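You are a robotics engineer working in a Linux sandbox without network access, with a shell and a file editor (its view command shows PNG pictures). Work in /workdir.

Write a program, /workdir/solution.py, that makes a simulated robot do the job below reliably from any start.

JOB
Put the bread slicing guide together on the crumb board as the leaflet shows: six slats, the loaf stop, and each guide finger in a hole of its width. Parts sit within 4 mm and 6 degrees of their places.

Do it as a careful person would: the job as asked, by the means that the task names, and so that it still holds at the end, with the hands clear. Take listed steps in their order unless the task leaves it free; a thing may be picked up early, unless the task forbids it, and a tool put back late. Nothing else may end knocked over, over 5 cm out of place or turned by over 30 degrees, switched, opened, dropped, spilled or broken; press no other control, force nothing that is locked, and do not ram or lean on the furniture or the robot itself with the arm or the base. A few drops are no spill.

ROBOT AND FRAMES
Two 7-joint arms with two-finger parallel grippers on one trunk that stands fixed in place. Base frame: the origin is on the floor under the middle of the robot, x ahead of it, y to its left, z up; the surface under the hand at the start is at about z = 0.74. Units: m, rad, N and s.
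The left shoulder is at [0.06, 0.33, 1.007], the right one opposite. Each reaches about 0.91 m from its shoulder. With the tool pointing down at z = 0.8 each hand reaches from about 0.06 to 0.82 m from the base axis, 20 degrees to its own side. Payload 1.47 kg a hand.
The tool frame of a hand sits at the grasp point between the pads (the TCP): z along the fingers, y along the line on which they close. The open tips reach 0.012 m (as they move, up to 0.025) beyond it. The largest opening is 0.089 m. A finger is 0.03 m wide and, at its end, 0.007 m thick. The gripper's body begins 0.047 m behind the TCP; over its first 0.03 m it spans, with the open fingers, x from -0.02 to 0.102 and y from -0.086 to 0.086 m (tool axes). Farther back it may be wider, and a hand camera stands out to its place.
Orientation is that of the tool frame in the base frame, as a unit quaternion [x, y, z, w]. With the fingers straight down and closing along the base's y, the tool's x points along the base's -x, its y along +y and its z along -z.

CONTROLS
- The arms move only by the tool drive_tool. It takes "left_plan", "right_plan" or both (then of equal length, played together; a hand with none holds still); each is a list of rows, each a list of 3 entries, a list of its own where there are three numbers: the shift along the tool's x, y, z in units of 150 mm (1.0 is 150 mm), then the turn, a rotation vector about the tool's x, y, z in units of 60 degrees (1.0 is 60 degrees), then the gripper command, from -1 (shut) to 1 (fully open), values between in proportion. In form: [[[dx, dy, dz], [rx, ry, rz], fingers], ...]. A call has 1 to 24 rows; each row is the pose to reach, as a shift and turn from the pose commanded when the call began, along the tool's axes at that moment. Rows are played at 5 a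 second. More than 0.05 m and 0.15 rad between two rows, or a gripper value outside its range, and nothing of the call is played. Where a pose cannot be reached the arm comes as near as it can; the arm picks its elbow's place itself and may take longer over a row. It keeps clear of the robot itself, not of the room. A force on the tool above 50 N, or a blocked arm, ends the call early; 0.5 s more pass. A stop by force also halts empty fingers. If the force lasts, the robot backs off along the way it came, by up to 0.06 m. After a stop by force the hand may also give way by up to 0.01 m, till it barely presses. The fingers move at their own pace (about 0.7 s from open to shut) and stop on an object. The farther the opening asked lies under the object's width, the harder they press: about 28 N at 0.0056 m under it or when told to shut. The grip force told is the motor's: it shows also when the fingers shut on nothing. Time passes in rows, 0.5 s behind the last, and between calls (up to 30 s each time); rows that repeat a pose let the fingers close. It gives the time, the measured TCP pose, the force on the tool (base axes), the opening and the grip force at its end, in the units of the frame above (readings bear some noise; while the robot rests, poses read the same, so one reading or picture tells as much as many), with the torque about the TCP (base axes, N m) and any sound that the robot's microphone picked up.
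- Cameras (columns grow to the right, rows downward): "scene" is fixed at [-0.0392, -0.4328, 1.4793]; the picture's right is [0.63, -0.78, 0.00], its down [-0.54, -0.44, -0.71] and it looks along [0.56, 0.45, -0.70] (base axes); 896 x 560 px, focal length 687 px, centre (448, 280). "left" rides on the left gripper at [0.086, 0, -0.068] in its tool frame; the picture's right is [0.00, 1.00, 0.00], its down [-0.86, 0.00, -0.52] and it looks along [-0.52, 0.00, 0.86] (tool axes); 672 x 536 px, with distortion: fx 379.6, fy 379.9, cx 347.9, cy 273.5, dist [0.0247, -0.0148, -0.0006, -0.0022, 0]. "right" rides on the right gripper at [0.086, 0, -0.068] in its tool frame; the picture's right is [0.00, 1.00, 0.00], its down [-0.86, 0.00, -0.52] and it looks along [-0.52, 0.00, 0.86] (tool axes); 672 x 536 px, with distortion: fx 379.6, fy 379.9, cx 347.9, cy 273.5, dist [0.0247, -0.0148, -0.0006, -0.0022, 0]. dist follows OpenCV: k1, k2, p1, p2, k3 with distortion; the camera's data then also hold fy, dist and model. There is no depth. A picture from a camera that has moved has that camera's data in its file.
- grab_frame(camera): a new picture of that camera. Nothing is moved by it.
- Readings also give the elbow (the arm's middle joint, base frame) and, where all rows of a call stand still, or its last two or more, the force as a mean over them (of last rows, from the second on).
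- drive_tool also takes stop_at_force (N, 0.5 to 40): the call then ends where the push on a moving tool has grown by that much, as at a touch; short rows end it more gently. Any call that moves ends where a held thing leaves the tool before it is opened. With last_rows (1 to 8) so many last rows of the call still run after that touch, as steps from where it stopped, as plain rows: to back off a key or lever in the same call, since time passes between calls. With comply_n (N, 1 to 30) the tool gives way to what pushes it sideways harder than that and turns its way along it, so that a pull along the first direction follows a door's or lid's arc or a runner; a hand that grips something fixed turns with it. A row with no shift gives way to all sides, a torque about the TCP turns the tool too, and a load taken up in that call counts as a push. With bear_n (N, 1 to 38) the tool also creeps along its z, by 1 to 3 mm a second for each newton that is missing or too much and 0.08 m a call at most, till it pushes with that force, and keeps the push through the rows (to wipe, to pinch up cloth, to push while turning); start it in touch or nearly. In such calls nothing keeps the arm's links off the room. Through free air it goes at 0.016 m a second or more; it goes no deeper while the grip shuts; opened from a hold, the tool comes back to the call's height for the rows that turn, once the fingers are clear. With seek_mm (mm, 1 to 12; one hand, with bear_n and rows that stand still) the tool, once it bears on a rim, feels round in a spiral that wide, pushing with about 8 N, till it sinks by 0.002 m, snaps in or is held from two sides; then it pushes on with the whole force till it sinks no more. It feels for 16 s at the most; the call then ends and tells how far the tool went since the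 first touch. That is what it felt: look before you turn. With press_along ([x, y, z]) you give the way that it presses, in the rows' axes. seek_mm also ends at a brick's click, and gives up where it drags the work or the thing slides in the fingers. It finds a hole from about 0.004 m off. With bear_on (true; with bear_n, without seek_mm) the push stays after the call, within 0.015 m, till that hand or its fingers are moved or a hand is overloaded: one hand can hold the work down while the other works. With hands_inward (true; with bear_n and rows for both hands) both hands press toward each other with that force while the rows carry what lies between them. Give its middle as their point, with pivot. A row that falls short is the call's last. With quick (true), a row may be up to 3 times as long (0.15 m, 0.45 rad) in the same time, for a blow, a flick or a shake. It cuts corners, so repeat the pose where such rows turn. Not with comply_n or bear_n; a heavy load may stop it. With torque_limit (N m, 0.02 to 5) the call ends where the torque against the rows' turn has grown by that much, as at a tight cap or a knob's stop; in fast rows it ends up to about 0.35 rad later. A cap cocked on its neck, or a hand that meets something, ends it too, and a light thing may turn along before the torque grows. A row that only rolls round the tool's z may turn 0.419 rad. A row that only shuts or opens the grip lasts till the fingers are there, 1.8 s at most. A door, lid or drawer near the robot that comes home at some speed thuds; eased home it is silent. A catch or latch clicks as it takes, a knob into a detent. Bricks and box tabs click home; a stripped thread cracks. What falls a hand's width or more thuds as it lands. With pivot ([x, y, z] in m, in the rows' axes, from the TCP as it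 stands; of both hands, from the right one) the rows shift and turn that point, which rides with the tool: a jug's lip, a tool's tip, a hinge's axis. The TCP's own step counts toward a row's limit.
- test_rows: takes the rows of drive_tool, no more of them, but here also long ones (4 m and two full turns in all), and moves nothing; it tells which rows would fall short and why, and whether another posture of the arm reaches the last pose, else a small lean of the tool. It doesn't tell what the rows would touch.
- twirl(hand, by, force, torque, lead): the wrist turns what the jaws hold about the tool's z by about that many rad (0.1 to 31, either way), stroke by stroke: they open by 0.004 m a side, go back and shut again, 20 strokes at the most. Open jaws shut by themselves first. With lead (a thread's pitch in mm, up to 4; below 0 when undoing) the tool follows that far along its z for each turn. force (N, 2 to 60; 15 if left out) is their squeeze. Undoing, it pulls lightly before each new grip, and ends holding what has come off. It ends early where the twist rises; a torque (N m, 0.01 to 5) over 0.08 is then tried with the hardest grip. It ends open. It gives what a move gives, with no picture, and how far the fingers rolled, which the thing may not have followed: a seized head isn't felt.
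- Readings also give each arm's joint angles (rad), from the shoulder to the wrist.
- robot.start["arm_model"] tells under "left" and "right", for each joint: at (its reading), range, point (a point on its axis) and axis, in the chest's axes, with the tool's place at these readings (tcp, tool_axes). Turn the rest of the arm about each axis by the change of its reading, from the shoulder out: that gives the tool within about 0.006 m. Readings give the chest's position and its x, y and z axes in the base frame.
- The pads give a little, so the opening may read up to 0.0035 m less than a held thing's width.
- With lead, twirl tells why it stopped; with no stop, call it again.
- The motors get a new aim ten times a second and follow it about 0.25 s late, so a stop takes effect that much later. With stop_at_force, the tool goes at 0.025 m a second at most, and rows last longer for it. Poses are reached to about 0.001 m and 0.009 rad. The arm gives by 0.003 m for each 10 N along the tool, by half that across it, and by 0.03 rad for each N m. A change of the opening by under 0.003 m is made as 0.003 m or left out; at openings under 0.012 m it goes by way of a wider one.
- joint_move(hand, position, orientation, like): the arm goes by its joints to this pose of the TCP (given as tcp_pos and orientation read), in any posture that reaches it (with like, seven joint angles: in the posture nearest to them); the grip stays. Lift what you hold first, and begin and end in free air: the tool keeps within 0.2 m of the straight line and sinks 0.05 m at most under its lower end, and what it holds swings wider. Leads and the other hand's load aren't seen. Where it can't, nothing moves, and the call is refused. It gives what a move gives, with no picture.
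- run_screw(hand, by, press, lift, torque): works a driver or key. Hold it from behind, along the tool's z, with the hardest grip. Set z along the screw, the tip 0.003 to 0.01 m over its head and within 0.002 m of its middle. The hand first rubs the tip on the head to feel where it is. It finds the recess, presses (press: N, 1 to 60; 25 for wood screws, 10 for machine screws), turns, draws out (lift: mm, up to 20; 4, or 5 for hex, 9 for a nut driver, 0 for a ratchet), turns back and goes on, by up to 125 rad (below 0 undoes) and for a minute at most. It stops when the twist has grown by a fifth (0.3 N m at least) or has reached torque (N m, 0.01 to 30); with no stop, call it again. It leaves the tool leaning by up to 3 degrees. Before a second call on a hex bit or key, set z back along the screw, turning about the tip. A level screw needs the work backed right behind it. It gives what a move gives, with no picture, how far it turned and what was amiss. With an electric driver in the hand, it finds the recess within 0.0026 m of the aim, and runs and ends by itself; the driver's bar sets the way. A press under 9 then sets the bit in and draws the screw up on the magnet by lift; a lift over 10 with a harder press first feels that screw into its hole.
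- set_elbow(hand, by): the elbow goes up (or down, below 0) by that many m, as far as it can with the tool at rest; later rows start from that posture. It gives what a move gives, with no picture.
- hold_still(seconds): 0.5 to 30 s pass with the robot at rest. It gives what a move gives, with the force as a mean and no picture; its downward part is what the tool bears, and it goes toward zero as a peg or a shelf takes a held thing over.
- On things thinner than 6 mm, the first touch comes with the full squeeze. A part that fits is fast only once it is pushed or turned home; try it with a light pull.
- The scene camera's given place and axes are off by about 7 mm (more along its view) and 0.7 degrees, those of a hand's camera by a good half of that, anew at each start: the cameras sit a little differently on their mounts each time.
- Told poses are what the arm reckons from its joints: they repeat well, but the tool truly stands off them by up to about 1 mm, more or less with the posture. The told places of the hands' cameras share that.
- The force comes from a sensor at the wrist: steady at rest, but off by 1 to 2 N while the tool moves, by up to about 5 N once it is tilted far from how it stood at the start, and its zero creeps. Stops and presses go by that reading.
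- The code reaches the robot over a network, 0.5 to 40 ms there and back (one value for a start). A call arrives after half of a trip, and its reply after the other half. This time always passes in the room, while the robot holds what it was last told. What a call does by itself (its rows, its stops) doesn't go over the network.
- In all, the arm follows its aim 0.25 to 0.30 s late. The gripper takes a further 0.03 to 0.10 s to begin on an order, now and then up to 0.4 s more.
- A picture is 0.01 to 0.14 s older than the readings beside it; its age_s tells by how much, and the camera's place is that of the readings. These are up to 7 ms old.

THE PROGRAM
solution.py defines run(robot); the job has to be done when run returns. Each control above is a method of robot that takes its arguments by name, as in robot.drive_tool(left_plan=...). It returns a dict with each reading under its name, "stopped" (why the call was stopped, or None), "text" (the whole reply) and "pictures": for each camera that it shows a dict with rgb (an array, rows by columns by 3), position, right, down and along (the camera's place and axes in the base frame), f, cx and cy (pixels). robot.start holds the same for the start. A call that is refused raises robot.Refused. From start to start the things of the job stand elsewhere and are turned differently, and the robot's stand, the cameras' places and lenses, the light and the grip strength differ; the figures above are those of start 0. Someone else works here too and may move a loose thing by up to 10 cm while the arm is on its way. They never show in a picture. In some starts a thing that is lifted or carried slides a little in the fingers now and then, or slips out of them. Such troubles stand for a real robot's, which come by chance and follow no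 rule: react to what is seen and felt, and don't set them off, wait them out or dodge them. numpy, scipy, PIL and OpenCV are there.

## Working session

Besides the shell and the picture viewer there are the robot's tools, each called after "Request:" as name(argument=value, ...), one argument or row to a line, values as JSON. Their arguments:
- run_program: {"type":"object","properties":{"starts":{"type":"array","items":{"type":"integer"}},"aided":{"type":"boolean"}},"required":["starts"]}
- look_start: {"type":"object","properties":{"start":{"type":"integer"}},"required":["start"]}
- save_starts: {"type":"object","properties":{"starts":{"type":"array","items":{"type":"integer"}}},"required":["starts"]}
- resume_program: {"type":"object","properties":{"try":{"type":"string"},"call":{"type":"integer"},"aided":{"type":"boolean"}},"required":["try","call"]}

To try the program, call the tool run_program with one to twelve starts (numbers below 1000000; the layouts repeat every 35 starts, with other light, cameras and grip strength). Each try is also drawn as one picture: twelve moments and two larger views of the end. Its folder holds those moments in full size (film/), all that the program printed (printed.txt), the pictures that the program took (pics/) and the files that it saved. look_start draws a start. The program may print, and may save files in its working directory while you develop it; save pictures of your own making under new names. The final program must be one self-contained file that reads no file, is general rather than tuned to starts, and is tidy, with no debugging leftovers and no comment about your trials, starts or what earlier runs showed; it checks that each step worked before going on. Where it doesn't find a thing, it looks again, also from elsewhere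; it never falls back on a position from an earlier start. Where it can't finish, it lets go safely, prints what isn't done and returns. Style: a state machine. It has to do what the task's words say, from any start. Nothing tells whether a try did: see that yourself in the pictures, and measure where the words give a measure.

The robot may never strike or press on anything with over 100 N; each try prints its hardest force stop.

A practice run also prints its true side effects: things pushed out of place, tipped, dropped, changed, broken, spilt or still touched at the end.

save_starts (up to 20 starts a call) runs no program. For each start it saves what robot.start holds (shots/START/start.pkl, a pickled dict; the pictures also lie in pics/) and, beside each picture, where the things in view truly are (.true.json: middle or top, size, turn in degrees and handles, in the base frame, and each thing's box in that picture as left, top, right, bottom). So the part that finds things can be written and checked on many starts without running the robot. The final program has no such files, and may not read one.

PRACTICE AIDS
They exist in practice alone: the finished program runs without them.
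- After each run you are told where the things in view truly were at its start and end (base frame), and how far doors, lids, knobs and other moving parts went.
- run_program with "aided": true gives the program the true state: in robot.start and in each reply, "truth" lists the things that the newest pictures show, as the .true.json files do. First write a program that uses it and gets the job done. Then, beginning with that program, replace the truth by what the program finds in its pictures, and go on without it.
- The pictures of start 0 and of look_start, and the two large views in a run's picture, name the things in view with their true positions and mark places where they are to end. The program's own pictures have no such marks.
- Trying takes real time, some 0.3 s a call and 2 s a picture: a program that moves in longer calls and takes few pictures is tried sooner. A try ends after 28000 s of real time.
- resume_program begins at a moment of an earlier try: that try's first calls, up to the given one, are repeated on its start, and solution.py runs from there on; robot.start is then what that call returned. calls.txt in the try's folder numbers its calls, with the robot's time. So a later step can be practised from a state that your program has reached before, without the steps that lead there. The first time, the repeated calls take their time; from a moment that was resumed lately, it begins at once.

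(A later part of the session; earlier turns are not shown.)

View /workdir/pics/r.png

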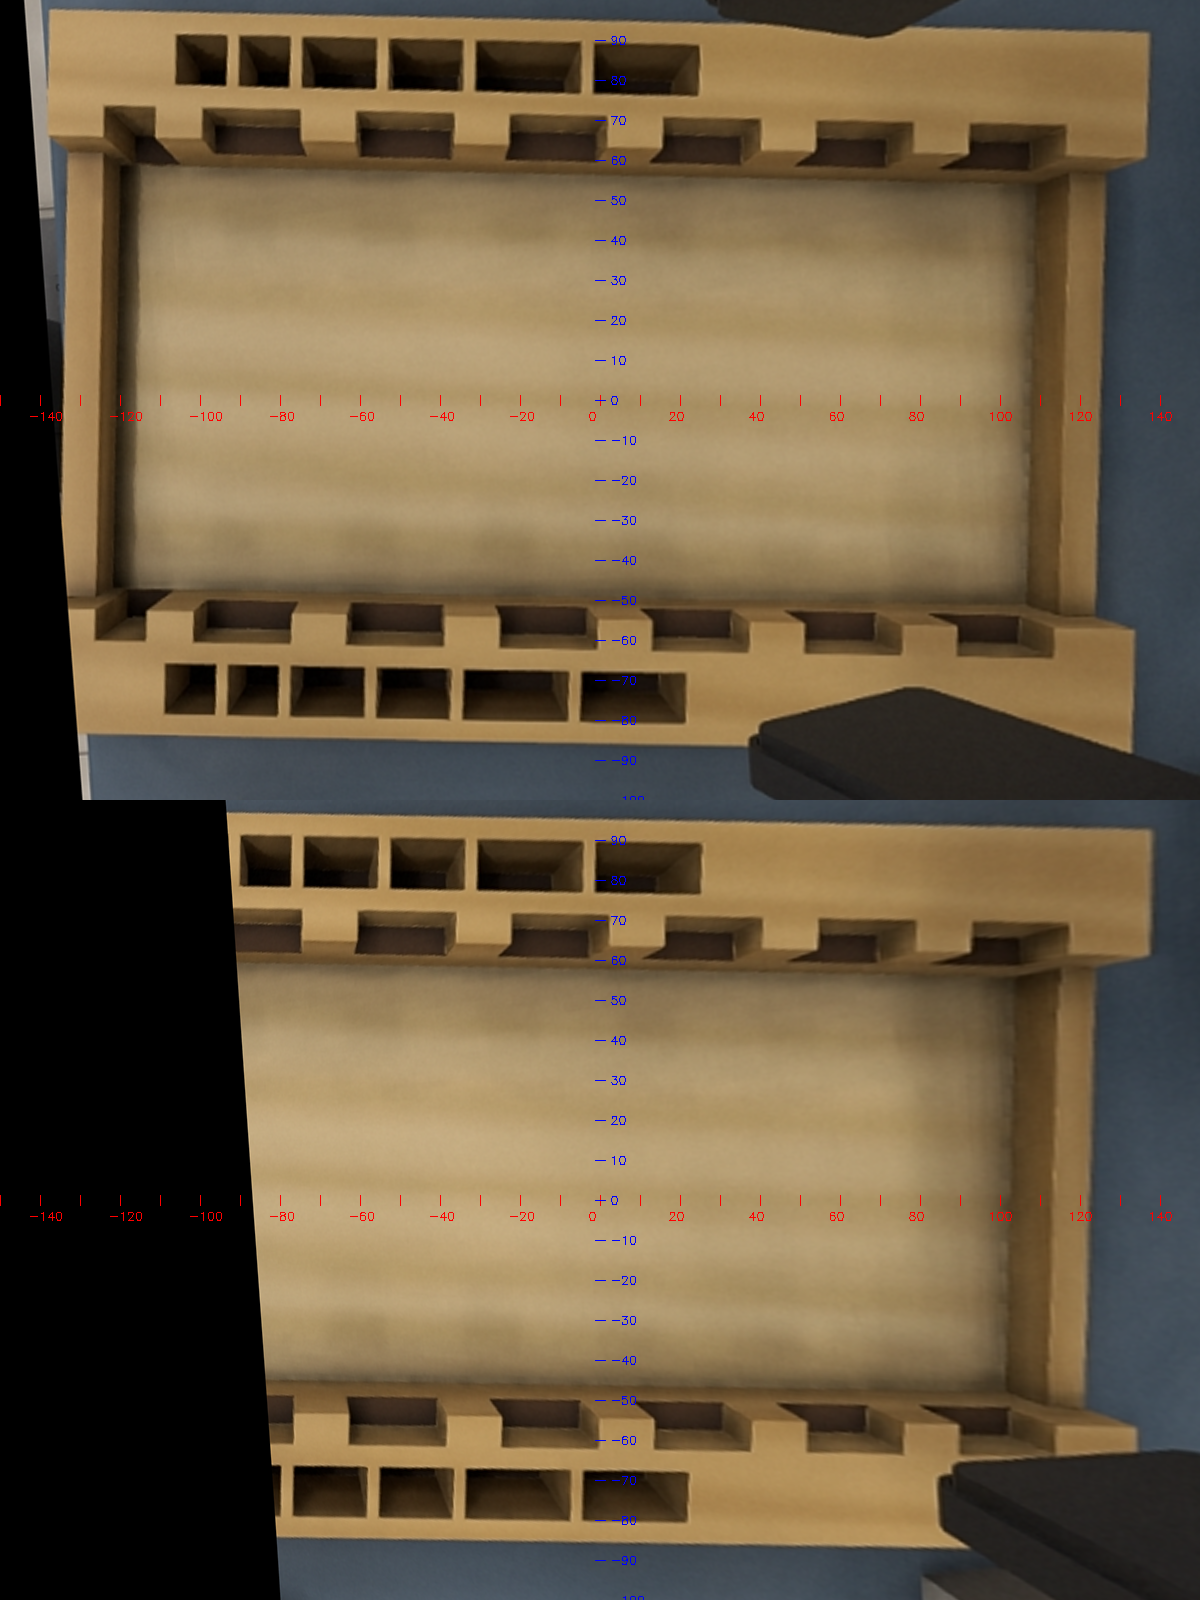

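View /workdir/pics/bb.png

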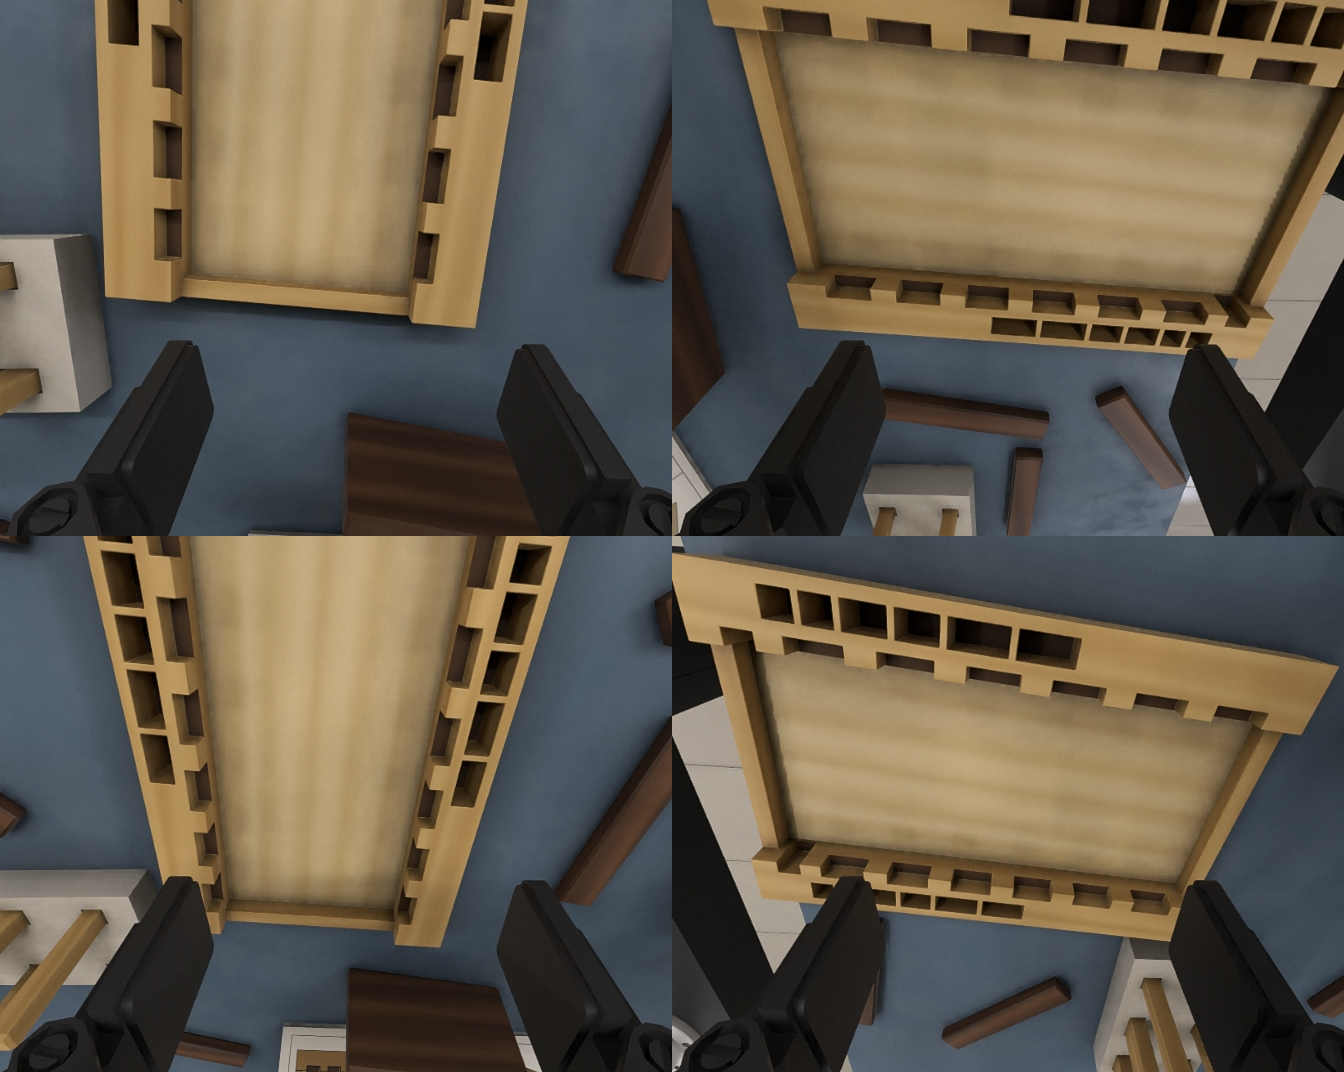

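```bash
cd /workdir; python3 -c "
import pickle,numpy as np,json,glob
from scipy.spatial.transform import Rotation as Rot
np.set_printoptions(precision=4,suppress=True)
for s in (0,1,2,3,4,5,6,7):
    st=pickle.load(open(f'shots/{s}/start.pkl','rb'))
    for h in ('left','right'):
        P=st['pictures'][h]; R=Rot.from_quat(st[h+'_orientation']).as_matrix()
        print(s,h,R.T@(P['position']-st[h+'_tcp_pos']),R.T@P['along'],R.T@P['right'],P['f'],P['cx'],P['cy'],P['dist'], np.array(st['arm_model'][h]['tcp'])+st['chest position']-st[h+'_tcp_pos'])
d=pickle.load(open('runs/004_start0/b2.pkl','rb')); print(d.keys()); print({k:v for k,v in d['pic'].items() if k!='rgb'})
import cv2
a=cv2.imread('runs/004_start0/b4.png'); b=cv2.imread('runs/004_start0/b2.png'); c=cv2.imread('runs/004_start0/b5.png')
z=lambda i,x,y: cv2.resize(i[y:y+130,x:x+150],None,fx=4,fy=4,interpolation=cv2.INTER_NEAREST)
cv2.imwrite('pics/z.png',np.vstack([np.hstack([z(a,520,40),z(b,20,20)]),np.hstack([z(a,300,100),z(c,0,230)])]))
"; for f in runs/004_start0/pics/*left.json; do cat $f; echo; done | cut -c1-160; cat runs/004_start0/printed.txt | head -0
```

```text
0 left [ 0.0851  0.0009 -0.0674] [-0.5169  0.0001  0.856 ] [-0.0003  1.     -0.0003] 379.6 347.9 273.5 [ 0.0247 -0.0148 -0.0006 -0.0022  0.    ] [ 0.0001 -0.0004 -0.0001]
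0 right [ 0.0861  0.0013 -0.0689] [-0.5166  0.0004  0.8562] [-0.0009  1.     -0.001 ] 379.6 347.9 273.5 [ 0.0247 -0.0148 -0.0006 -0.0022  0.    ] [ 0.     -0.0002  0.0002]
1 left [ 0.0848  0.001  -0.0675] [-0.5155  0.0011  0.8569] [-0.0004  1.     -0.0015] 379.6 347.9 273.5 [ 0.0247 -0.0148 -0.0006 -0.0022  0.    ] [ 0.0002 -0.0003 -0.0001]
1 right [ 0.0863  0.0011 -0.0689] [-0.5164  0.0007  0.8564] [ 0.0004  1.     -0.0006] 379.6 347.9 273.5 [ 0.0247 -0.0148 -0.0006 -0.0022  0.    ] [-0.0004 -0.0004  0.    ]
2 left [ 0.0849  0.001  -0.0672] [-0.5178 -0.0009  0.8555] [-0.0022  1.     -0.0003] 379.6 347.9 273.5 [ 0.0247 -0.0148 -0.0006 -0.0022  0.    ] [ 0.0002 -0.0004 -0.0004]
2 right [ 0.0863  0.0015 -0.0688] [-0.5179 -0.0009  0.8555] [-0.0016  1.      0.0002] 379.6 347.9 273.5 [ 0.0247 -0.0148 -0.0006 -0.0022  0.    ] [ 0.0001 -0.0003 -0.0003]
3 left [ 0.0849  0.001  -0.0676] [-0.5163  0.0004  0.8564] [ 0.0006  1.     -0.0001] 379.6 347.9 273.5 [ 0.0247 -0.0148 -0.0006 -0.0022  0.    ] [ 0.0001 -0.0002 -0.0002]
3 right [ 0.0866  0.0011 -0.0688] [-0.5175  0.0002  0.8556] [-0.0005  1.     -0.0006] 379.6 347.9 273.5 [ 0.0247 -0.0148 -0.0006 -0.0022  0.    ] [-0.0002  0.0001 -0.    ]
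4 left [ 0.0853  0.0009 -0.0676] [-0.5173 -0.0003  0.8559] [0.0006 1.     0.0007] 379.6 347.9 273.5 [ 0.0247 -0.0148 -0.0006 -0.0022  0.    ] [-0.0001 -0.0004  0.0001]
4 right [ 0.0863  0.0012 -0.069 ] [-0.517   0.0003  0.8559] [0.0008 1.     0.0001] 379.6 347.9 273.5 [ 0.0247 -0.0148 -0.0006 -0.0022  0.    ] [ 0.0001 -0.0004  0.0002]
5 left [ 0.0853  0.001  -0.0674] [-0.5177 -0.0004  0.8556] [0.0007 1.     0.0008] 379.6 347.9 273.5 [ 0.0247 -0.0148 -0.0006 -0.0022  0.    ] [-0.0001 -0.0001 -0.0003]
5 right [ 0.0863  0.001  -0.0688] [-0.5175 -0.0002  0.8557] [0.0005 1.     0.0005] 379.6 347.9 273.5 [ 0.0247 -0.0148 -0.0006 -0.0022  0.    ] [ 0.     -0.0003 -0.0001]
6 left [ 0.0852  0.001  -0.0678] [-0.5155 -0.0004  0.8569] [0.0008 1.     0.0009] 379.6 347.9 273.5 [ 0.0247 -0.0148 -0.0006 -0.0022  0.    ] [ 0.     -0.0001 -0.0001]
6 right [ 0.0863  0.0011 -0.0688] [-0.5162 -0.0006  0.8565] [-0.0004  1.      0.0005] 379.6 347.9 273.5 [ 0.0247 -0.0148 -0.0006 -0.0022  0.    ] [ 0.     -0.0004 -0.0002]
7 left [ 0.085   0.001  -0.0678] [-0.5168  0.0011  0.8561] [-0.0002  1.     -0.0013] 379.6 347.9 273.5 [ 0.0247 -0.0148 -0.0006 -0.0022  0.    ] [ 0.0001 -0.0002 -0.0002]
7 right [ 0.0863  0.001  -0.0686] [-0.5173  0.0004  0.8558] [0.0012 1.     0.0002] 379.6 347.9 273.5 [ 0.0247 -0.0148 -0.0006 -0.0022  0.    ] [ 0.      0.0001 -0.0003]
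dict_keys(['stopped', 'text', 'taken', 'truth', 'pic'])
{'position': array([ 0.3637, -0.019 ,  0.9721]), 'right': array([-0.0001,  1.    ,  0.0003]), 'down': array([0.9816, 0.0001, 0.1907]), 'along': array([ 0.1907,  0.0003, -0.9816]), 'f': 379.6, 'cx': 347.9, 'cy': 273.5, 'fy': 379.9, 'dist': array([ 0.0247, -0.0148, -0.0006, -0.0022,  0.    ]), 'model': 'radial', 'age_s': 0.092}
{"position": [0.3508, 0.1559, 1.112], "right": [0.0003, 1.0, 0.0003], "down": [0.856, -0.0005, 0.5169], "along": [0.5169, 0.0001, -0.856], "f": 379.6, "cx": 347
{"position": [0.5166, 0.0509, 1.0353], "right": [-0.0, 1.0, -0.0008], "down": [0.6291, 0.0005, 0.7773], "along": [0.7773, -0.0005, -0.6291], "f": 379.6, "cx": 3
{"position": [0.5528, 0.1, 0.9748], "right": [0.0009, 1.0, -0.0007], "down": [0.4808, 0.0002, 0.8769], "along": [0.8769, -0.0011, -0.4808], "f": 379.6, "cx": 34
{"position": [0.5529, -0.0298, 0.9751], "right": [-0.0022, 1.0, 0.0014], "down": [0.4809, -0.0001, 0.8768], "along": [0.8768, 0.0026, -0.4809], "f": 379.6, "cx"
{"position": [0.3859, -0.0195, 1.0667], "right": [-0.0023, 1.0, -0.0013], "down": [0.9598, 0.0025, 0.2808], "along": [0.2808, -0.0006, -0.9598], "f": 379.6, "cx
{"position": [0.3637, -0.019, 0.9721], "right": [-0.0001, 1.0, 0.0003], "down": [0.9816, 0.0001, 0.1907], "along": [0.1907, 0.0003, -0.9816], "f": 379.6, "cx": 
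{"position": [0.2932, 0.0507, 0.9328], "right": [-0.0013, 1.0, -0.0017], "down": [0.9812, 0.0016, 0.1933], "along": [0.1933, -0.0014, -0.9812], "f": 379.6, "cx"
{"position": [0.394, 0.0507, 0.933], "right": [0.0009, 1.0, -0.0001], "down": [0.9818, -0.0008, 0.1899], "along": [0.1899, -0.0002, -0.9818], "f": 379.6, "cx": 
{"position": [0.4933, 0.0007, 0.952], "right": [0.0004, 1.0, 0.0019], "down": [0.9819, -0.0008, 0.1896], "along": [0.1897, 0.0018, -0.9819], "f": 379.6, "cx": 3
{"position": [0.4189, -0.0857, 0.9472], "right": [-1.0, 0.0028, 0.0004], "down": [0.0026, 0.8542, 0.52], "along": [0.0011, 0.52, -0.8542], "f": 379.6, "cx": 347
{"position": [0.3353, 0.0013, 0.9473], "right": [0.0033, 1.0, -0.0009], "down": [0.8546, -0.0023, 0.5192], "along": [0.5192, -0.0025, -0.8547], "f": 379.6, "cx"
{"position": [0.417, 0.0859, 0.9471], "right": [0.998, 0.0629, 0.0021], "down": [0.0526, -0.8511, 0.5223], "along": [0.0346, -0.5211, -0.8528], "f": 379.6, "cx"
```

View /workdir/pics/z.png

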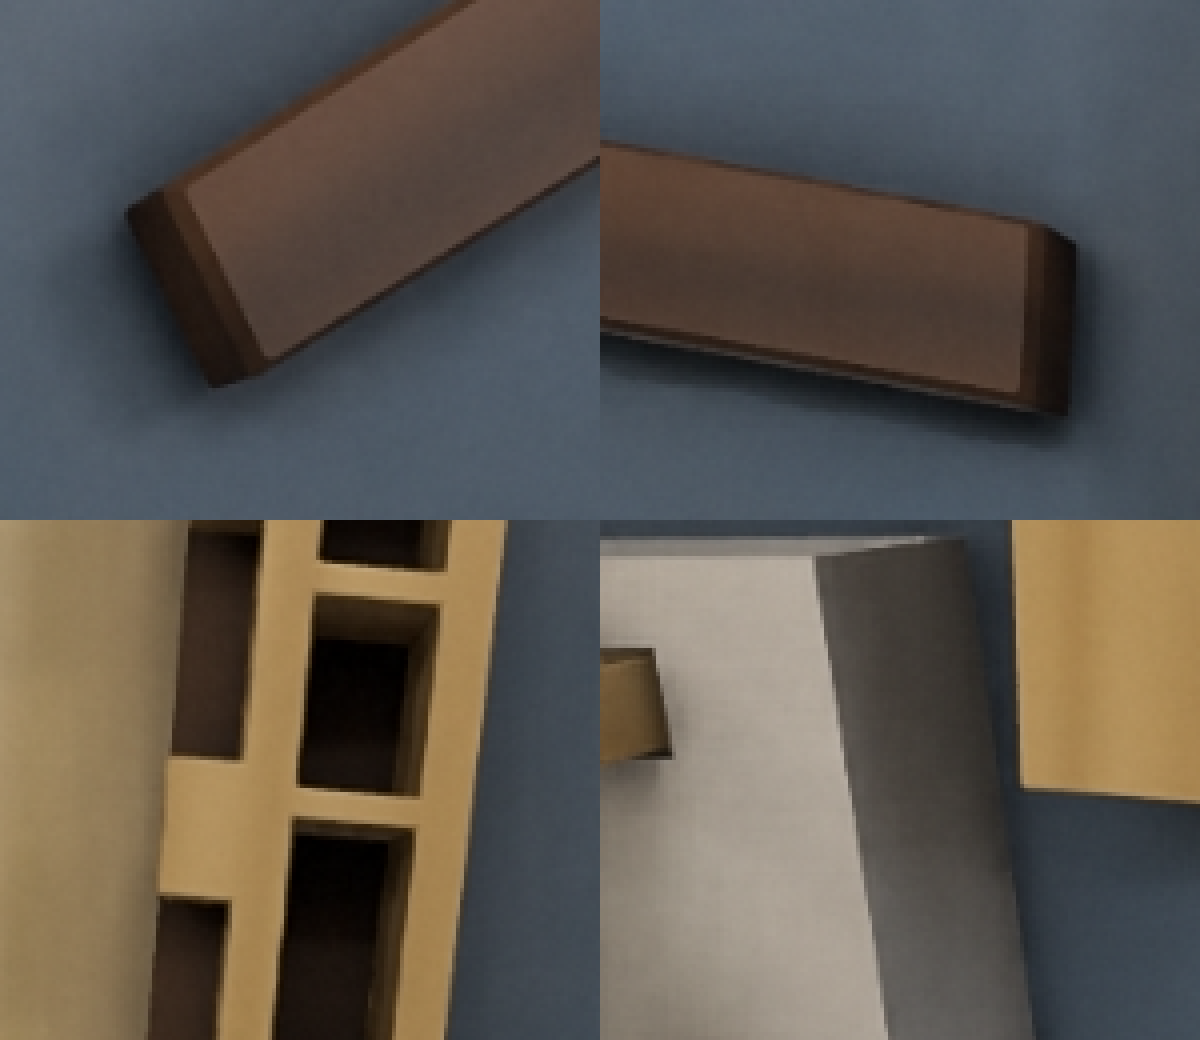

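```bash
cd /workdir
cat > explib.py <<'EOF'
import numpy as np, cv2, time, pickle
from scipy.spatial.transform import Rotation as Rot, Slerp
def tool_R(yaw=0., tilt=0.):
    R0=np.diag([-1.,1,-1])
    return Rot.from_euler('z',yaw,degrees=True).as_matrix()@R0@Rot.from_euler('y',tilt,degrees=True).as_matrix()
class H:
    def __init__(s,robot):
        s.r=robot; s.last=robot.start; s.n=0
        s.cmd={h:(np.array(s.last[h+'_tcp_pos']),Rot.from_quat(s.last[h+'_orientation']).as_matrix()) for h in('left','right')}
        s.g={'left':1.,'right':1.}
    def move(s,h,p,R,g=None,step=0.04,astep=0.13,hold=1,**kw):
        if g is not None: s.g[h]=g/0.0445-1
        p=np.array(p,float)
        while True:
            p0,R0=s.cmd[h]
            d=R0.T@(p-p0); rv=Rot.from_matrix(R0.T@R).as_rotvec()
            n=max(1,int(np.ceil(max(np.linalg.norm(d)/step,np.linalg.norm(rv)/astep))))
            m=min(n,22)
            rows=[[list(d*k/n/0.15),list(rv*k/n/np.radians(60)),s.g[h]] for k in range(1,m+1)]
            rows+=[rows[-1]]*hold
            t=time.time()
            s.last=s.r.drive_tool(**{h+'_plan':rows},**kw)
            s.cmd[h]=(p0+R0@d*m/n,R0@Rot.from_rotvec(rv*m/n).as_matrix())
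            if m==n: break
        L=s.last; Rm=Rot.from_quat(L[h+'_orientation']).as_matrix()
        print(h,'err mm',np.round((L[h+'_tcp_pos']-p)*1e3,1),'mrad',np.round(Rot.from_matrix(Rm@R.T).as_rotvec()*1e3,0),L['stopped'],'w',L[h+'_gripper_width'],'F',L[h+'_force'],L[h+'_grip_force'],L[h+'_joint angles'])
        return s.last
    def pic(s,h,name):
        t=time.time()
        r=s.r.grab_frame(camera=h); P=r['pictures'][h]
        cv2.imwrite(name+'.png',P['rgb'][...,::-1]); pickle.dump({k:v for k,v in s.last.items() if k!='pictures'}|{'pic':dict(P),'hand':h,'truth':r.get('truth')},open(name+'.pkl','wb'))
        return r
EOF
cat explib.py > solution.py; cat >> solution.py <<'EOF'
def run(robot):
    h=H(robot)
    h.move('left',[0.40,0.33,1.04],tool_R(0))
    for i,(p,y,t) in enumerate([([0.42,-0.02,0.9],0,20),([0.42,-0.02,0.9],-60,0),([0.42,-0.02,0.9],-120,0),([0.42,-0.02,0.9],-180,0),([0.42,-0.02,0.9],-180,20),([0.42,-0.02,0.92],-90,25),([0.5,-0.23,0.95],-30,20),([0.5,-0.23,0.93],0,0),([0.56,-0.23,0.93],-90,0)]):
        h.move('right',p,tool_R(y,t)); h.pic('right',f'rc{i}')
    h.move('right',[0.40,-0.28,1.0],tool_R(0))
    for i,(p,y,t) in enumerate([([0.42,-0.02,0.9],0,20),([0.42,-0.02,0.9],60,0),([0.42,-0.02,0.9],120,0),([0.42,-0.02,0.9],180,0),([0.42,-0.02,0.9],180,20),([0.42,-0.02,0.92],90,25),([0.45,0.33,0.95],30,20),([0.45,0.33,0.93],0,0),([0.5,0.33,0.93],90,0)]):
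        h.move('left',p,tool_R(y,t)); h.pic('left',f'lc{i}')
    # right hand looks sideways at the left gripper
    h.move('left',[0.40,0.12,1.0],tool_R(0))
    h.move('right',[0.40,-0.2,1.0],tool_R(0))
    h.move('right',[0.40,-0.2,1.0],tool_R(-90,0))
    h.move('right',[0.40,-0.2,1.0],tool_R(-180,0))
    h.move('right',[0.40,-0.2,1.0],tool_R(-270,0))
    h.move('right',[0.40,-0.12,1.05],tool_R(-270,-50))
    for yaw in (0,90):
        for g in (0.089,0.04,0.02,0.012):
            h.move('left',[0.40,0.12,1.0],tool_R(yaw),g=g,hold=3); h.pic('right',f'g{yaw}_{int(g*1000)}'); 
            if yaw==0: h.pic('left',f'own{int(g*1000)}')
    # slat
    h.move('left',[0.467,0.173,0.85],tool_R(78-90),g=0.045); h.pic('left','s0')
    h.move('left',[0.467,0.173,0.768],tool_R(78-90),step=0.02); h.pic('left','s1')
    h.move('left',[0.467,0.173,0.768],tool_R(78-90),g=0.0,hold=3); h.pic('left','s2')
    h.move('left',[0.467,0.173,0.85],tool_R(78-90)); h.pic('left','s3')
    h.move('left',[0.40,0.12,1.05],tool_R(0)); h.pic('right','s4')
    h.move('left',[0.40,0.12,1.05],tool_R(90)); h.pic('right','s5')
    h.move('right',[0.40,-0.3,1.05],tool_R(-270,0))
    a=np.radians(-4.5); c=np.array([0.409+0.107*np.cos(a),-0.019+0.107*np.sin(a)])
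    h.move('left',[*c,0.815],tool_R(85.5)); h.pic('left','s6')
    r=h.move('left',[*c,0.78],tool_R(85.5),stop_at_force=6); h.pic('left','s7'); print(r['text'])
    p=np.array(r['left_tcp_pos']); h.cmd['left']=(p,tool_R(85.5))
    h.move('left',p,tool_R(85.5),g=0.032,hold=2); h.pic('left','s8')
    h.move('left',[*c,0.9],tool_R(85.5)); h.pic('left','s9')
    # finger
    h.move('left',[0.484,0.278,0.92],tool_R(88),g=0.03); h.pic('left','f0')
    h.move('left',[0.484,0.278,0.858],tool_R(88),step=0.02); h.pic('left','f1')
    h.move('left',[0.484,0.278,0.858],tool_R(88),g=0,hold=3); h.pic('left','f2')
    h.move('left',[0.484,0.278,0.98],tool_R(88),step=0.02); h.pic('left','f3')
    h.move('right',[0.40,-0.12,1.05],tool_R(-270,-50))
    h.move('left',[0.40,0.1,1.1],tool_R(90)); h.pic('right','f4')
    h.move('left',[0.40,0.1,1.1],tool_R(0)); h.pic('right','f5')
    h.move('right',[0.40,-0.3,1.05],tool_R(-270,0))
    h.move('left',[0.40,0.1,1.0],tool_R(90))
    h.move('left',[0.40,0.1,1.0],tool_R(175.5))
    c=np.array([0.409-0.101*np.cos(a)-0.079*np.sin(a),-0.019-0.101*np.sin(a)+0.079*np.cos(a)])
    h.move('left',[*c,0.90],tool_R(175.5)); h.pic('left','f6')
    r=h.move('left',[*c,0.85],tool_R(175.5),stop_at_force=6); h.pic('left','f7'); print(r['text'])
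    p=np.array(r['left_tcp_pos']); h.cmd['left']=(p,tool_R(175.5))
    h.move('left',p,tool_R(175.5),g=0.025,hold=2); h.pic('left','f8')
    h.move('left',[*c,0.95],tool_R(175.5)); h.pic('left','f9')
EOF
```

```text
(no output)
```

Request:
run_program(
  starts=[0],
  aided=true,
)

```text
start 0: the program ran to its end; ended at 136 s after 109 calls; force stops 0; side effects: none; picture: runs/005_start0/film.png
truly, at the start (base frame, m): crumb board middle [0.409, -0.019, 0.756], turned -4.0 degrees; board slat middle [0.317, 0.205, 0.746], turned 33.0 degrees; board slat middle [0.422, -0.262, 0.746], turned 132.0 degrees; board slat middle [0.419, 0.29, 0.746], turned -4.0 degrees; board slat middle [0.734, -0.168, 0.746], turned 158.0 degrees; board slat middle [0.467, 0.173, 0.746], turned 78.0 degrees; board slat middle [0.301, -0.211, 0.746], turned -9.0 degrees; loaf stop middle [0.639, 0.064, 0.78], turned -11.0 degrees; narrow guide finger middle [0.589, -0.232, 0.798], turned -89.0 degrees; narrow guide finger middle [0.532, -0.173, 0.798], turned -89.0 degrees; medium guide finger middle [0.588, -0.172, 0.798], turned -89.0 degrees; medium guide finger middle [0.591, -0.292, 0.798], turned -89.0 degrees; wide guide finger middle [0.535, -0.293, 0.798], turned -89.0 degrees; wide guide finger middle [0.533, -0.233, 0.798], turned -89.0 degrees; narrow guide finger middle [0.484, 0.278, 0.798], turned -92.0 degrees; narrow guide finger middle [0.54, 0.277, 0.798], turned -92.0 degrees
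truly, at the end (base frame, m): crumb board middle [0.409, -0.019, 0.756], turned -4.0 degrees; board slat middle [0.317, 0.205, 0.746], turned 33.0 degrees; board slat middle [0.422, -0.262, 0.746], turned 132.0 degrees; board slat middle [0.419, 0.29, 0.746], turned -4.0 degrees; board slat middle [0.734, -0.168, 0.746], turned 158.0 degrees; board slat middle [0.516, -0.027, 0.766], turned 175.0 degrees; board slat middle [0.301, -0.211, 0.746], turned -9.0 degrees; loaf stop middle [0.639, 0.064, 0.78], turned -11.0 degrees; narrow guide finger middle [0.589, -0.232, 0.798], turned -89.0 degrees; narrow guide finger middle [0.532, -0.173, 0.798], turned -89.0 degrees; medium guide finger middle [0.588, -0.172, 0.798], turned -89.0 degrees; medium guide finger middle [0.591, -0.292, 0.798], turned -89.0 degrees; wide guide finger middle [0.535, -0.293, 0.798], turned -89.0 degrees; wide guide finger middle [0.533, -0.233, 0.798], turned -89.0 degrees; narrow guide finger middle [0.315, 0.069, 0.803], turned -5.0 degrees; narrow guide finger middle [0.54, 0.277, 0.798], turned -92.0 degrees
7, -0.01, 1.127, -1.482]
right err mm [0.2 0.  0.6] mrad [ 5. -0. -3.] None w 0.0888 F [0.0, 0.1, 0.1] 0.1 [1.963, 0.869, -2.248, 2.375, 1.388, 1.922, 1.059]
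left err mm [1.  0.1 0. ] mrad [ 0.  3. -7.] None w 0.012 F [0.0, -0.4, -0.2] 28.2 [0.36, -0.227, 0.202, 1.892, 0.045, 1.473, -1.025]
left err mm [ 1.4  0.4 -0.1] mrad [-2.  0. -2.] None w 0.012 F [-0.2, -0.3, -0.2] 27.9 [0.513, -0.223, 0.068, 1.895, 0.017, 1.468, -2.566]
right err mm [-0.7 -1.   0.8] mrad [ 6. -3. -3.] None w 0.0888 F [-0.2, 0.4, 0.2] 0.1 [1.756, 1.066, -2.269, 2.178, 0.757, 1.759, 0.881]
left err mm [ 1.2  0.8 -0.2] mrad [-4.  1. -3.] None w 0.012 F [0.1, -0.4, -0.1] 27.9 [0.363, -0.222, 0.208, 2.175, 0.054, 1.183, -1.028]
left err mm [ 1.1 -0.2  0.3] mrad [ 2. -2. -7.] None w 0.012 F [-0.1, -0.2, -0.3] 27.6 [0.216, -0.229, 0.346, 2.171, 0.082, 1.187, 0.438]
left err mm [0.5 0.7 0.4] mrad [ 0.  0. -5.] None w 0.012 F [-0.1, -0.2, -0.1] 27.8 [0.318, -0.291, 0.469, 2.513, 0.168, 0.897, 0.579]
left err mm [ 0.8  0.2 11.4] mrad [ 0.  2. -5.] stopped in row 2 (left hand): the force on the tool changed by as much as was asked; the commanded pose now lies on the row's line, as far along as the tool got w 0.012 F [-0.4, 0.0, 0.8] 27.9 [0.307, -0.204, 0.494, 2.566, 0.14, 0.763, 0.607]
time: 133.1
left_tcp_pos: [0.3153, 0.0679, 0.8614]
left_orientation: [0.999, -0.042, -0.001, 0.0]
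left_force: [-0.4, 0.0, 0.8]
left_ft_torque: [0.06, 0.01, 0.0]
left_gripper_width: 0.012
left_grip_force: 27.9
left_joint angles: [0.307, -0.204, 0.494, 2.566, 0.14, 0.763, 0.607]
left_elbow: [0.0388, 0.311, 1.303]
right_tcp_pos: [0.3993, -0.3006, 1.0506]
right_orientation: [-0.706, 0.708, 0.001, 0.003]
right_force: [-0.1, 0.4, 0.1]
right_ft_torque: [-0.08, -0.02, 0.01]
right_gripper_width: 0.0888
right_grip_force: 0.0
right_joint angles: [1.756, 1.066, -2.269, 2.178, 0.757, 1.759, 0.881]
right_elbow: [0.0551, -0.0859, 1.178]
left joints allow a turn about the tool's z of: [3.665, -3.142]
chest position: [0.0, -0.0001, 1.0071]
chest axes: [[1.0, 0.0, 0.0], [0.0, 1.0, 0.0], [0.0, 0.0, 1.0]]
stopped in row 2 (left hand): the force on the tool changed by as much as was asked; the commanded pose now lies on the row's line, as far along as the tool got
left err mm [ 0.1 -0.1  0. ] mrad [ 0.  0. -5.] None w 0.0248 F [-0.2, -0.3, 0.0] 0.1 [0.307, -0.204, 0.494, 2.566, 0.14, 0.763, 0.607]
left err mm [-0.3  0.4  0.7] mrad [ 0.  0. -5.] None w 0.0248 F [0.0, -0.1, -0.2] 0.0 [0.323, -0.372, 0.44, 2.424, 0.178, 1.063, 0.565]
```

```bash
cd /workdir; cut -c1-190 runs/005_start0/printed.txt | head -64 | grep -v "^right_\|^left_"; cat > mont.py <<'EOF'
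import sys,cv2,numpy as np
# usage: mont.py cols scale files...
cols=int(sys.argv[1]); sc=float(sys.argv[2]); fs=sys.argv[3:]
ims=[]
for f in fs:
    i=cv2.imread(f); i=cv2.resize(i,None,fx=sc,fy=sc,interpolation=cv2.INTER_AREA if sc<1 else cv2.INTER_CUBIC)
    if ims and i.shape!=ims[0].shape: i=cv2.resize(i,ims[0].shape[1::-1])
    cv2.putText(i,f.split('/')[-1],(3,14),0,0.5,(0,255,255)); ims.append(i)
while len(ims)%cols: ims.append(np.zeros_like(ims[0]))
cv2.imwrite('/workdir/pics/m.png',np.vstack([np.hstack(ims[i:i+cols]) for i in range(0,len(ims),cols)]))
EOF
cd runs/005_start0; python3 ../../mont.py 3 0.8 s0.png s1.png s3.png s4.png s6.png s7.png f0.png f3.png f4.png f5.png f6.png f7.png
```

```text
left err mm [-0.6 -0.2 -0.7] mrad [-2.  0.  0.] None w 0.0888 F [-0.1, -0.1, 0.1] 0.0 [0.534, -0.531, -0.422, 2.279, -0.213, 1.36, -2.93]
right err mm [0.4 0.3 0.6] mrad [0. 1. 2.] None w 0.0888 F [-0.4, 0.2, 0.4] 0.1 [2.749, -0.691, -1.892, 1.812, -0.398, 1.36, -2.15]
right err mm [0.2 0.  0.6] mrad [-2.  4.  2.] None w 0.0888 F [-0.1, 0.1, 0.2] 0.0 [2.71, -0.25, -1.946, 2.117, -0.284, 0.955, -1.175]
right err mm [-0.1  0.   0.6] mrad [ 3.  2. -4.] None w 0.0888 F [0.0, 0.0, 0.1] 0.1 [2.726, -0.232, -1.969, 2.122, -0.26, 0.944, -0.138]
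right err mm [ 0.3 -0.3  0.7] mrad [ 4. -4. -4.] None w 0.0888 F [-0.5, 0.0, 0.0] 0.0 [2.731, -0.223, -1.976, 2.126, -0.255, 0.937, 0.902]
right err mm [ 0.2 -0.5  0.3] mrad [ 2.  5. -2.] None w 0.0888 F [-0.4, -0.3, 0.0] 0.1 [2.602, 0.143, -1.831, 2.381, -0.192, 0.56, 0.941]
right err mm [ 0.  -0.2  0.7] mrad [-2. -1. -2.] None w 0.0888 F [-0.4, -0.1, 0.2] 0.0 [2.644, 0.127, -2.07, 2.328, 0.721, 0.754, -1.491]
right err mm [ 0.   0.  -0.1] mrad [ 1.  2. -0.] None w 0.0888 F [0.1, 0.4, 0.1] 0.1 [2.447, -0.262, -2.248, 1.862, 0.03, 1.377, -2.417]
right err mm [ 0.  -0.8  0.2] mrad [ 0.  2. -4.] None w 0.0888 F [0.0, 0.0, 0.2] 0.0 [2.332, 0.038, -2.119, 2.173, 0.04, 0.99, -2.948]
right err mm [-0.5  0.1 -0.2] mrad [1. 4. 3.] None w 0.0888 F [0.0, -0.2, 0.4] 0.1 [2.566, -0.244, -2.309, 1.937, -0.204, 1.051, -1.229]
right err mm [0.1 1.4 0.1] mrad [ -8.   4. -10.] None w 0.0888 F [0.1, -0.3, 0.0] 0.0 [3.054, 0.456, -2.934, 2.37, 0.087, 1.223, -3.061]
left err mm [-0.3 -0.3 -0.7] mrad [ 4.  3. -1.] None w 0.0888 F [-0.4, -0.1, 0.1] 0.0 [0.784, 0.389, -0.127, 1.71, 0.265, 1.339, -2.583]
left err mm [-0.4 -0.1  0.1] mrad [-4. -0.  2.] None w 0.0888 F [-0.1, -0.4, -0.1] 0.1 [0.979, 0.18, -0.218, 2.026, 0.052, 0.937, -1.36]
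left err mm [-0.1 -0.1  0.1] mrad [-3. -1. -0.] None w 0.0888 F [-0.2, -0.2, -0.2] 0.0 [1.107, 0.188, -0.351, 2.026, 0.08, 0.937, -0.333]
left err mm [-0.3 -0.3  0.3] mrad [-2. -2.  2.] None w 0.0888 F [-0.1, -0.4, -0.1] 0.1 [1.244, 0.201, -0.496, 2.025, 0.115, 0.942, 0.689]
left err mm [-0.1  0.1 -0.1] mrad [-3. -1.  4.] None w 0.0888 F [-0.4, -0.2, -0.1] 0.0 [1.368, 0.066, -0.529, 2.26, -0.391, 0.625, 1.145]
left err mm [-0.3 -0.3  0.4] mrad [-6.  1.  3.] None w 0.0888 F [-0.2, -0.3, 0.1] 0.0 [1.285, 0.012, -0.613, 2.267, 0.588, 0.663, -1.33]
left err mm [-0.3  0.2 -0.2] mrad [-3. -2.  3.] None w 0.0888 F [-0.1, -0.2, 0.3] 0.0 [0.995, 0.01, -1.086, 2.059, 0.159, 1.398, -2.761]
left err mm [-0.4 -0.6 -0.5] mrad [ 0. -4. -4.] None w 0.0888 F [0.0, -0.1, 0.0] 0.1 [1.005, -0.391, -0.939, 2.379, -0.367, 1.028, -2.847]
left err mm [ 0.3 -0.1 -0.8] mrad [ 0.  0. -1.] None w 0.0888 F [-0.3, -0.3, -0.1] 0.1 [0.833, -0.08, -0.819, 2.215, -0.07, 0.983, -1.517]
left err mm [-0.2 -1.1 -0.4] mrad [-6.  0.  0.] None w 0.0888 F [-0.2, -0.2, 0.1] 0.0 [1.264, -0.325, -0.634, 2.208, -0.201, 1.201, -2.414]
right err mm [-0.3  0.1  0. ] mrad [2. 4. 0.] None w 0.0888 F [0.0, -0.1, 0.2] 0.0 [2.873, 0.449, -2.599, 2.311, 0.243, 1.232, -2.993]
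right err mm [0.1 0.2 0.1] mrad [ 3.  0. -0.] None w 0.0888 F [0.1, 0.1, 0.1] 0.1 [2.466, 0.62, -2.297, 2.295, 0.468, 1.318, -1.628]
right err mm [0.1 0.1 0.7] mrad [ 0. -2. -2.] None w 0.0888 F [-0.1, 0.1, 0.2] 0.0 [2.143, 0.908, -2.147, 2.26, 0.724, 1.508, -0.291]
right err mm [-0.3 -0.1  0.7] mrad [ 3.  0. -3.] None w 0.0888 F [0.0, 0.0, 0.2] 0.0 [1.901, 1.218, -2.147, 2.224, 0.935, 1.77, 1.082]
right err mm [-0.3 -0.2  0.7] mrad [ 2. -1. -1.] None w 0.0888 F [0.0, 0.1, -0.1] 0.1 [1.967, 0.869, -2.25, 2.375, 1.384, 1.92, 1.058]
left err mm [-0.2 -0.4 -0.2] mrad [-6.  0.  2.] None w 0.0888 F [-0.2, -0.4, -0.1] 0.0 [1.262, -0.325, -0.634, 2.21, -0.201, 1.201, -2.414]
left err mm [-0.2 -0.4 -0.2] mrad [-6.  0.  2.] None w 0.0397 F [-0.1, -0.4, 0.0] 0.0 [1.262, -0.325, -0.634, 2.21, -0.201, 1.201, -2.414]
left err mm [-0.2 -0.4 -0.2] mrad [-6.  0.  2.] None w 0.0195 F [-0.2, -0.3, -0.1] 0.1 [1.262, -0.325, -0.634, 2.21, -0.201, 1.201, -2.414]
left err mm [-0.2 -0.4 -0.2] mrad [-6.  0.  2.] None w 0.0115 F [-0.2, -0.4, 0.0] 0.1 [1.262, -0.325, -0.634, 2.21, -0.201, 1.201, -2.414]
left err mm [-0.1 -0.1 -0.1] mrad [-1. -1.  0.] None w 0.0888 F [-0.2, -0.1, 0.1] 0.1 [0.995, -0.279, -0.4, 2.211, -0.115, 1.189, -0.918]
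left err mm [ 0.  -0.1 -0.1] mrad [-1. -1.  0.] None w 0.0397 F [-0.2, -0.1, 0.2] 0.0 [0.995, -0.279, -0.4, 2.211, -0.115, 1.189, -0.918]
left err mm [ 0.  -0.1 -0.1] mrad [-1. -1.  0.] None w 0.0195 F [-0.3, -0.1, 0.1] 0.2 [0.995, -0.279, -0.4, 2.211, -0.115, 1.189, -0.918]
left err mm [ 0.  -0.1 -0.1] mrad [-1. -1.  0.] None w 0.0115 F [-0.2, -0.2, 0.0] 0.1 [0.995, -0.279, -0.4, 2.211, -0.115, 1.189, -0.918]
left err mm [ 0.  -0.5 -0.5] mrad [-4.  2.  1.] None w 0.0448 F [-0.1, -0.4, -0.1] 0.1 [1.044, 0.086, -0.677, 2.33, 0.084, 0.749, -3.046]
left err mm [-0.7 -0.4 -0.3] mrad [-4.  2.  1.] None w 0.0448 F [-0.1, -0.5, 0.2] 0.0 [0.572, 0.265, -0.195, 2.374, 0.112, 0.511, -3.063]
left err mm [-0.7 -0.3 -0.2] mrad [-4.  2.  1.] None w 0.024 F [-0.1, -0.4, 0.1] 27.9 [0.572, 0.265, -0.195, 2.374, 0.112, 0.511, -3.063]
left err mm [-0.7  0.   0.2] mrad [-4.  2.  1.] None w 0.024 F [0.0, -0.4, -0.5] 28.1 [0.574, 0.065, -0.208, 2.334, 0.024, 0.747, -3.0]
left err mm [-0.6 -0.3  0. ] mrad [0. 4. 0.] None w 0.024 F [0.0, -0.4, -0.2] 27.8 [0.634, -0.269, -0.07, 2.08, -0.017, 1.333, -2.571]
left err mm [-0.3 -0.7 -0.4] mrad [-1. -1. -1.] None w 0.024 F [0.0, -0.2, -0.3] 28.1 [0.447, -0.271, 0.093, 2.082, 0.028, 1.328, -1.042]
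right err mm [-0.3 -0.7  0.4] mrad [ 3.  0. -3.] None w 0.0888 F [0.0, 0.5, 0.0] 0.1 [1.756, 1.066, -2.267, 2.176, 0.754, 1.758, 0.885]
left err mm [-0.2 -0.8 -0.4] mrad [-1.  1. -2.] None w 0.024 F [-0.2, -0.4, -0.1] 27.3 [0.567, 0.545, 0.113, 1.754, -0.075, 0.848, -0.939]
left err mm [-0.2 -0.6  7.5] mrad [-1.  4. -2.] stopped in row 2 (left hand): the force on the tool changed by as much as was asked; the commanded pose now lies on the row's line, as far alo
time: 102.3
left joints allow a turn about the tool's z of: [2.618, -4.538]
chest position: [0.0, -0.0001, 1.0071]
chest axes: [[1.0, 0.0, 0.0], [0.0, 1.0, 0.0], [0.0, 0.0, 1.0]]
stopped in row 2 (left hand): the force on the tool changed by as much as was asked; the commanded pose now lies on the row's line, as far along as the tool got
```

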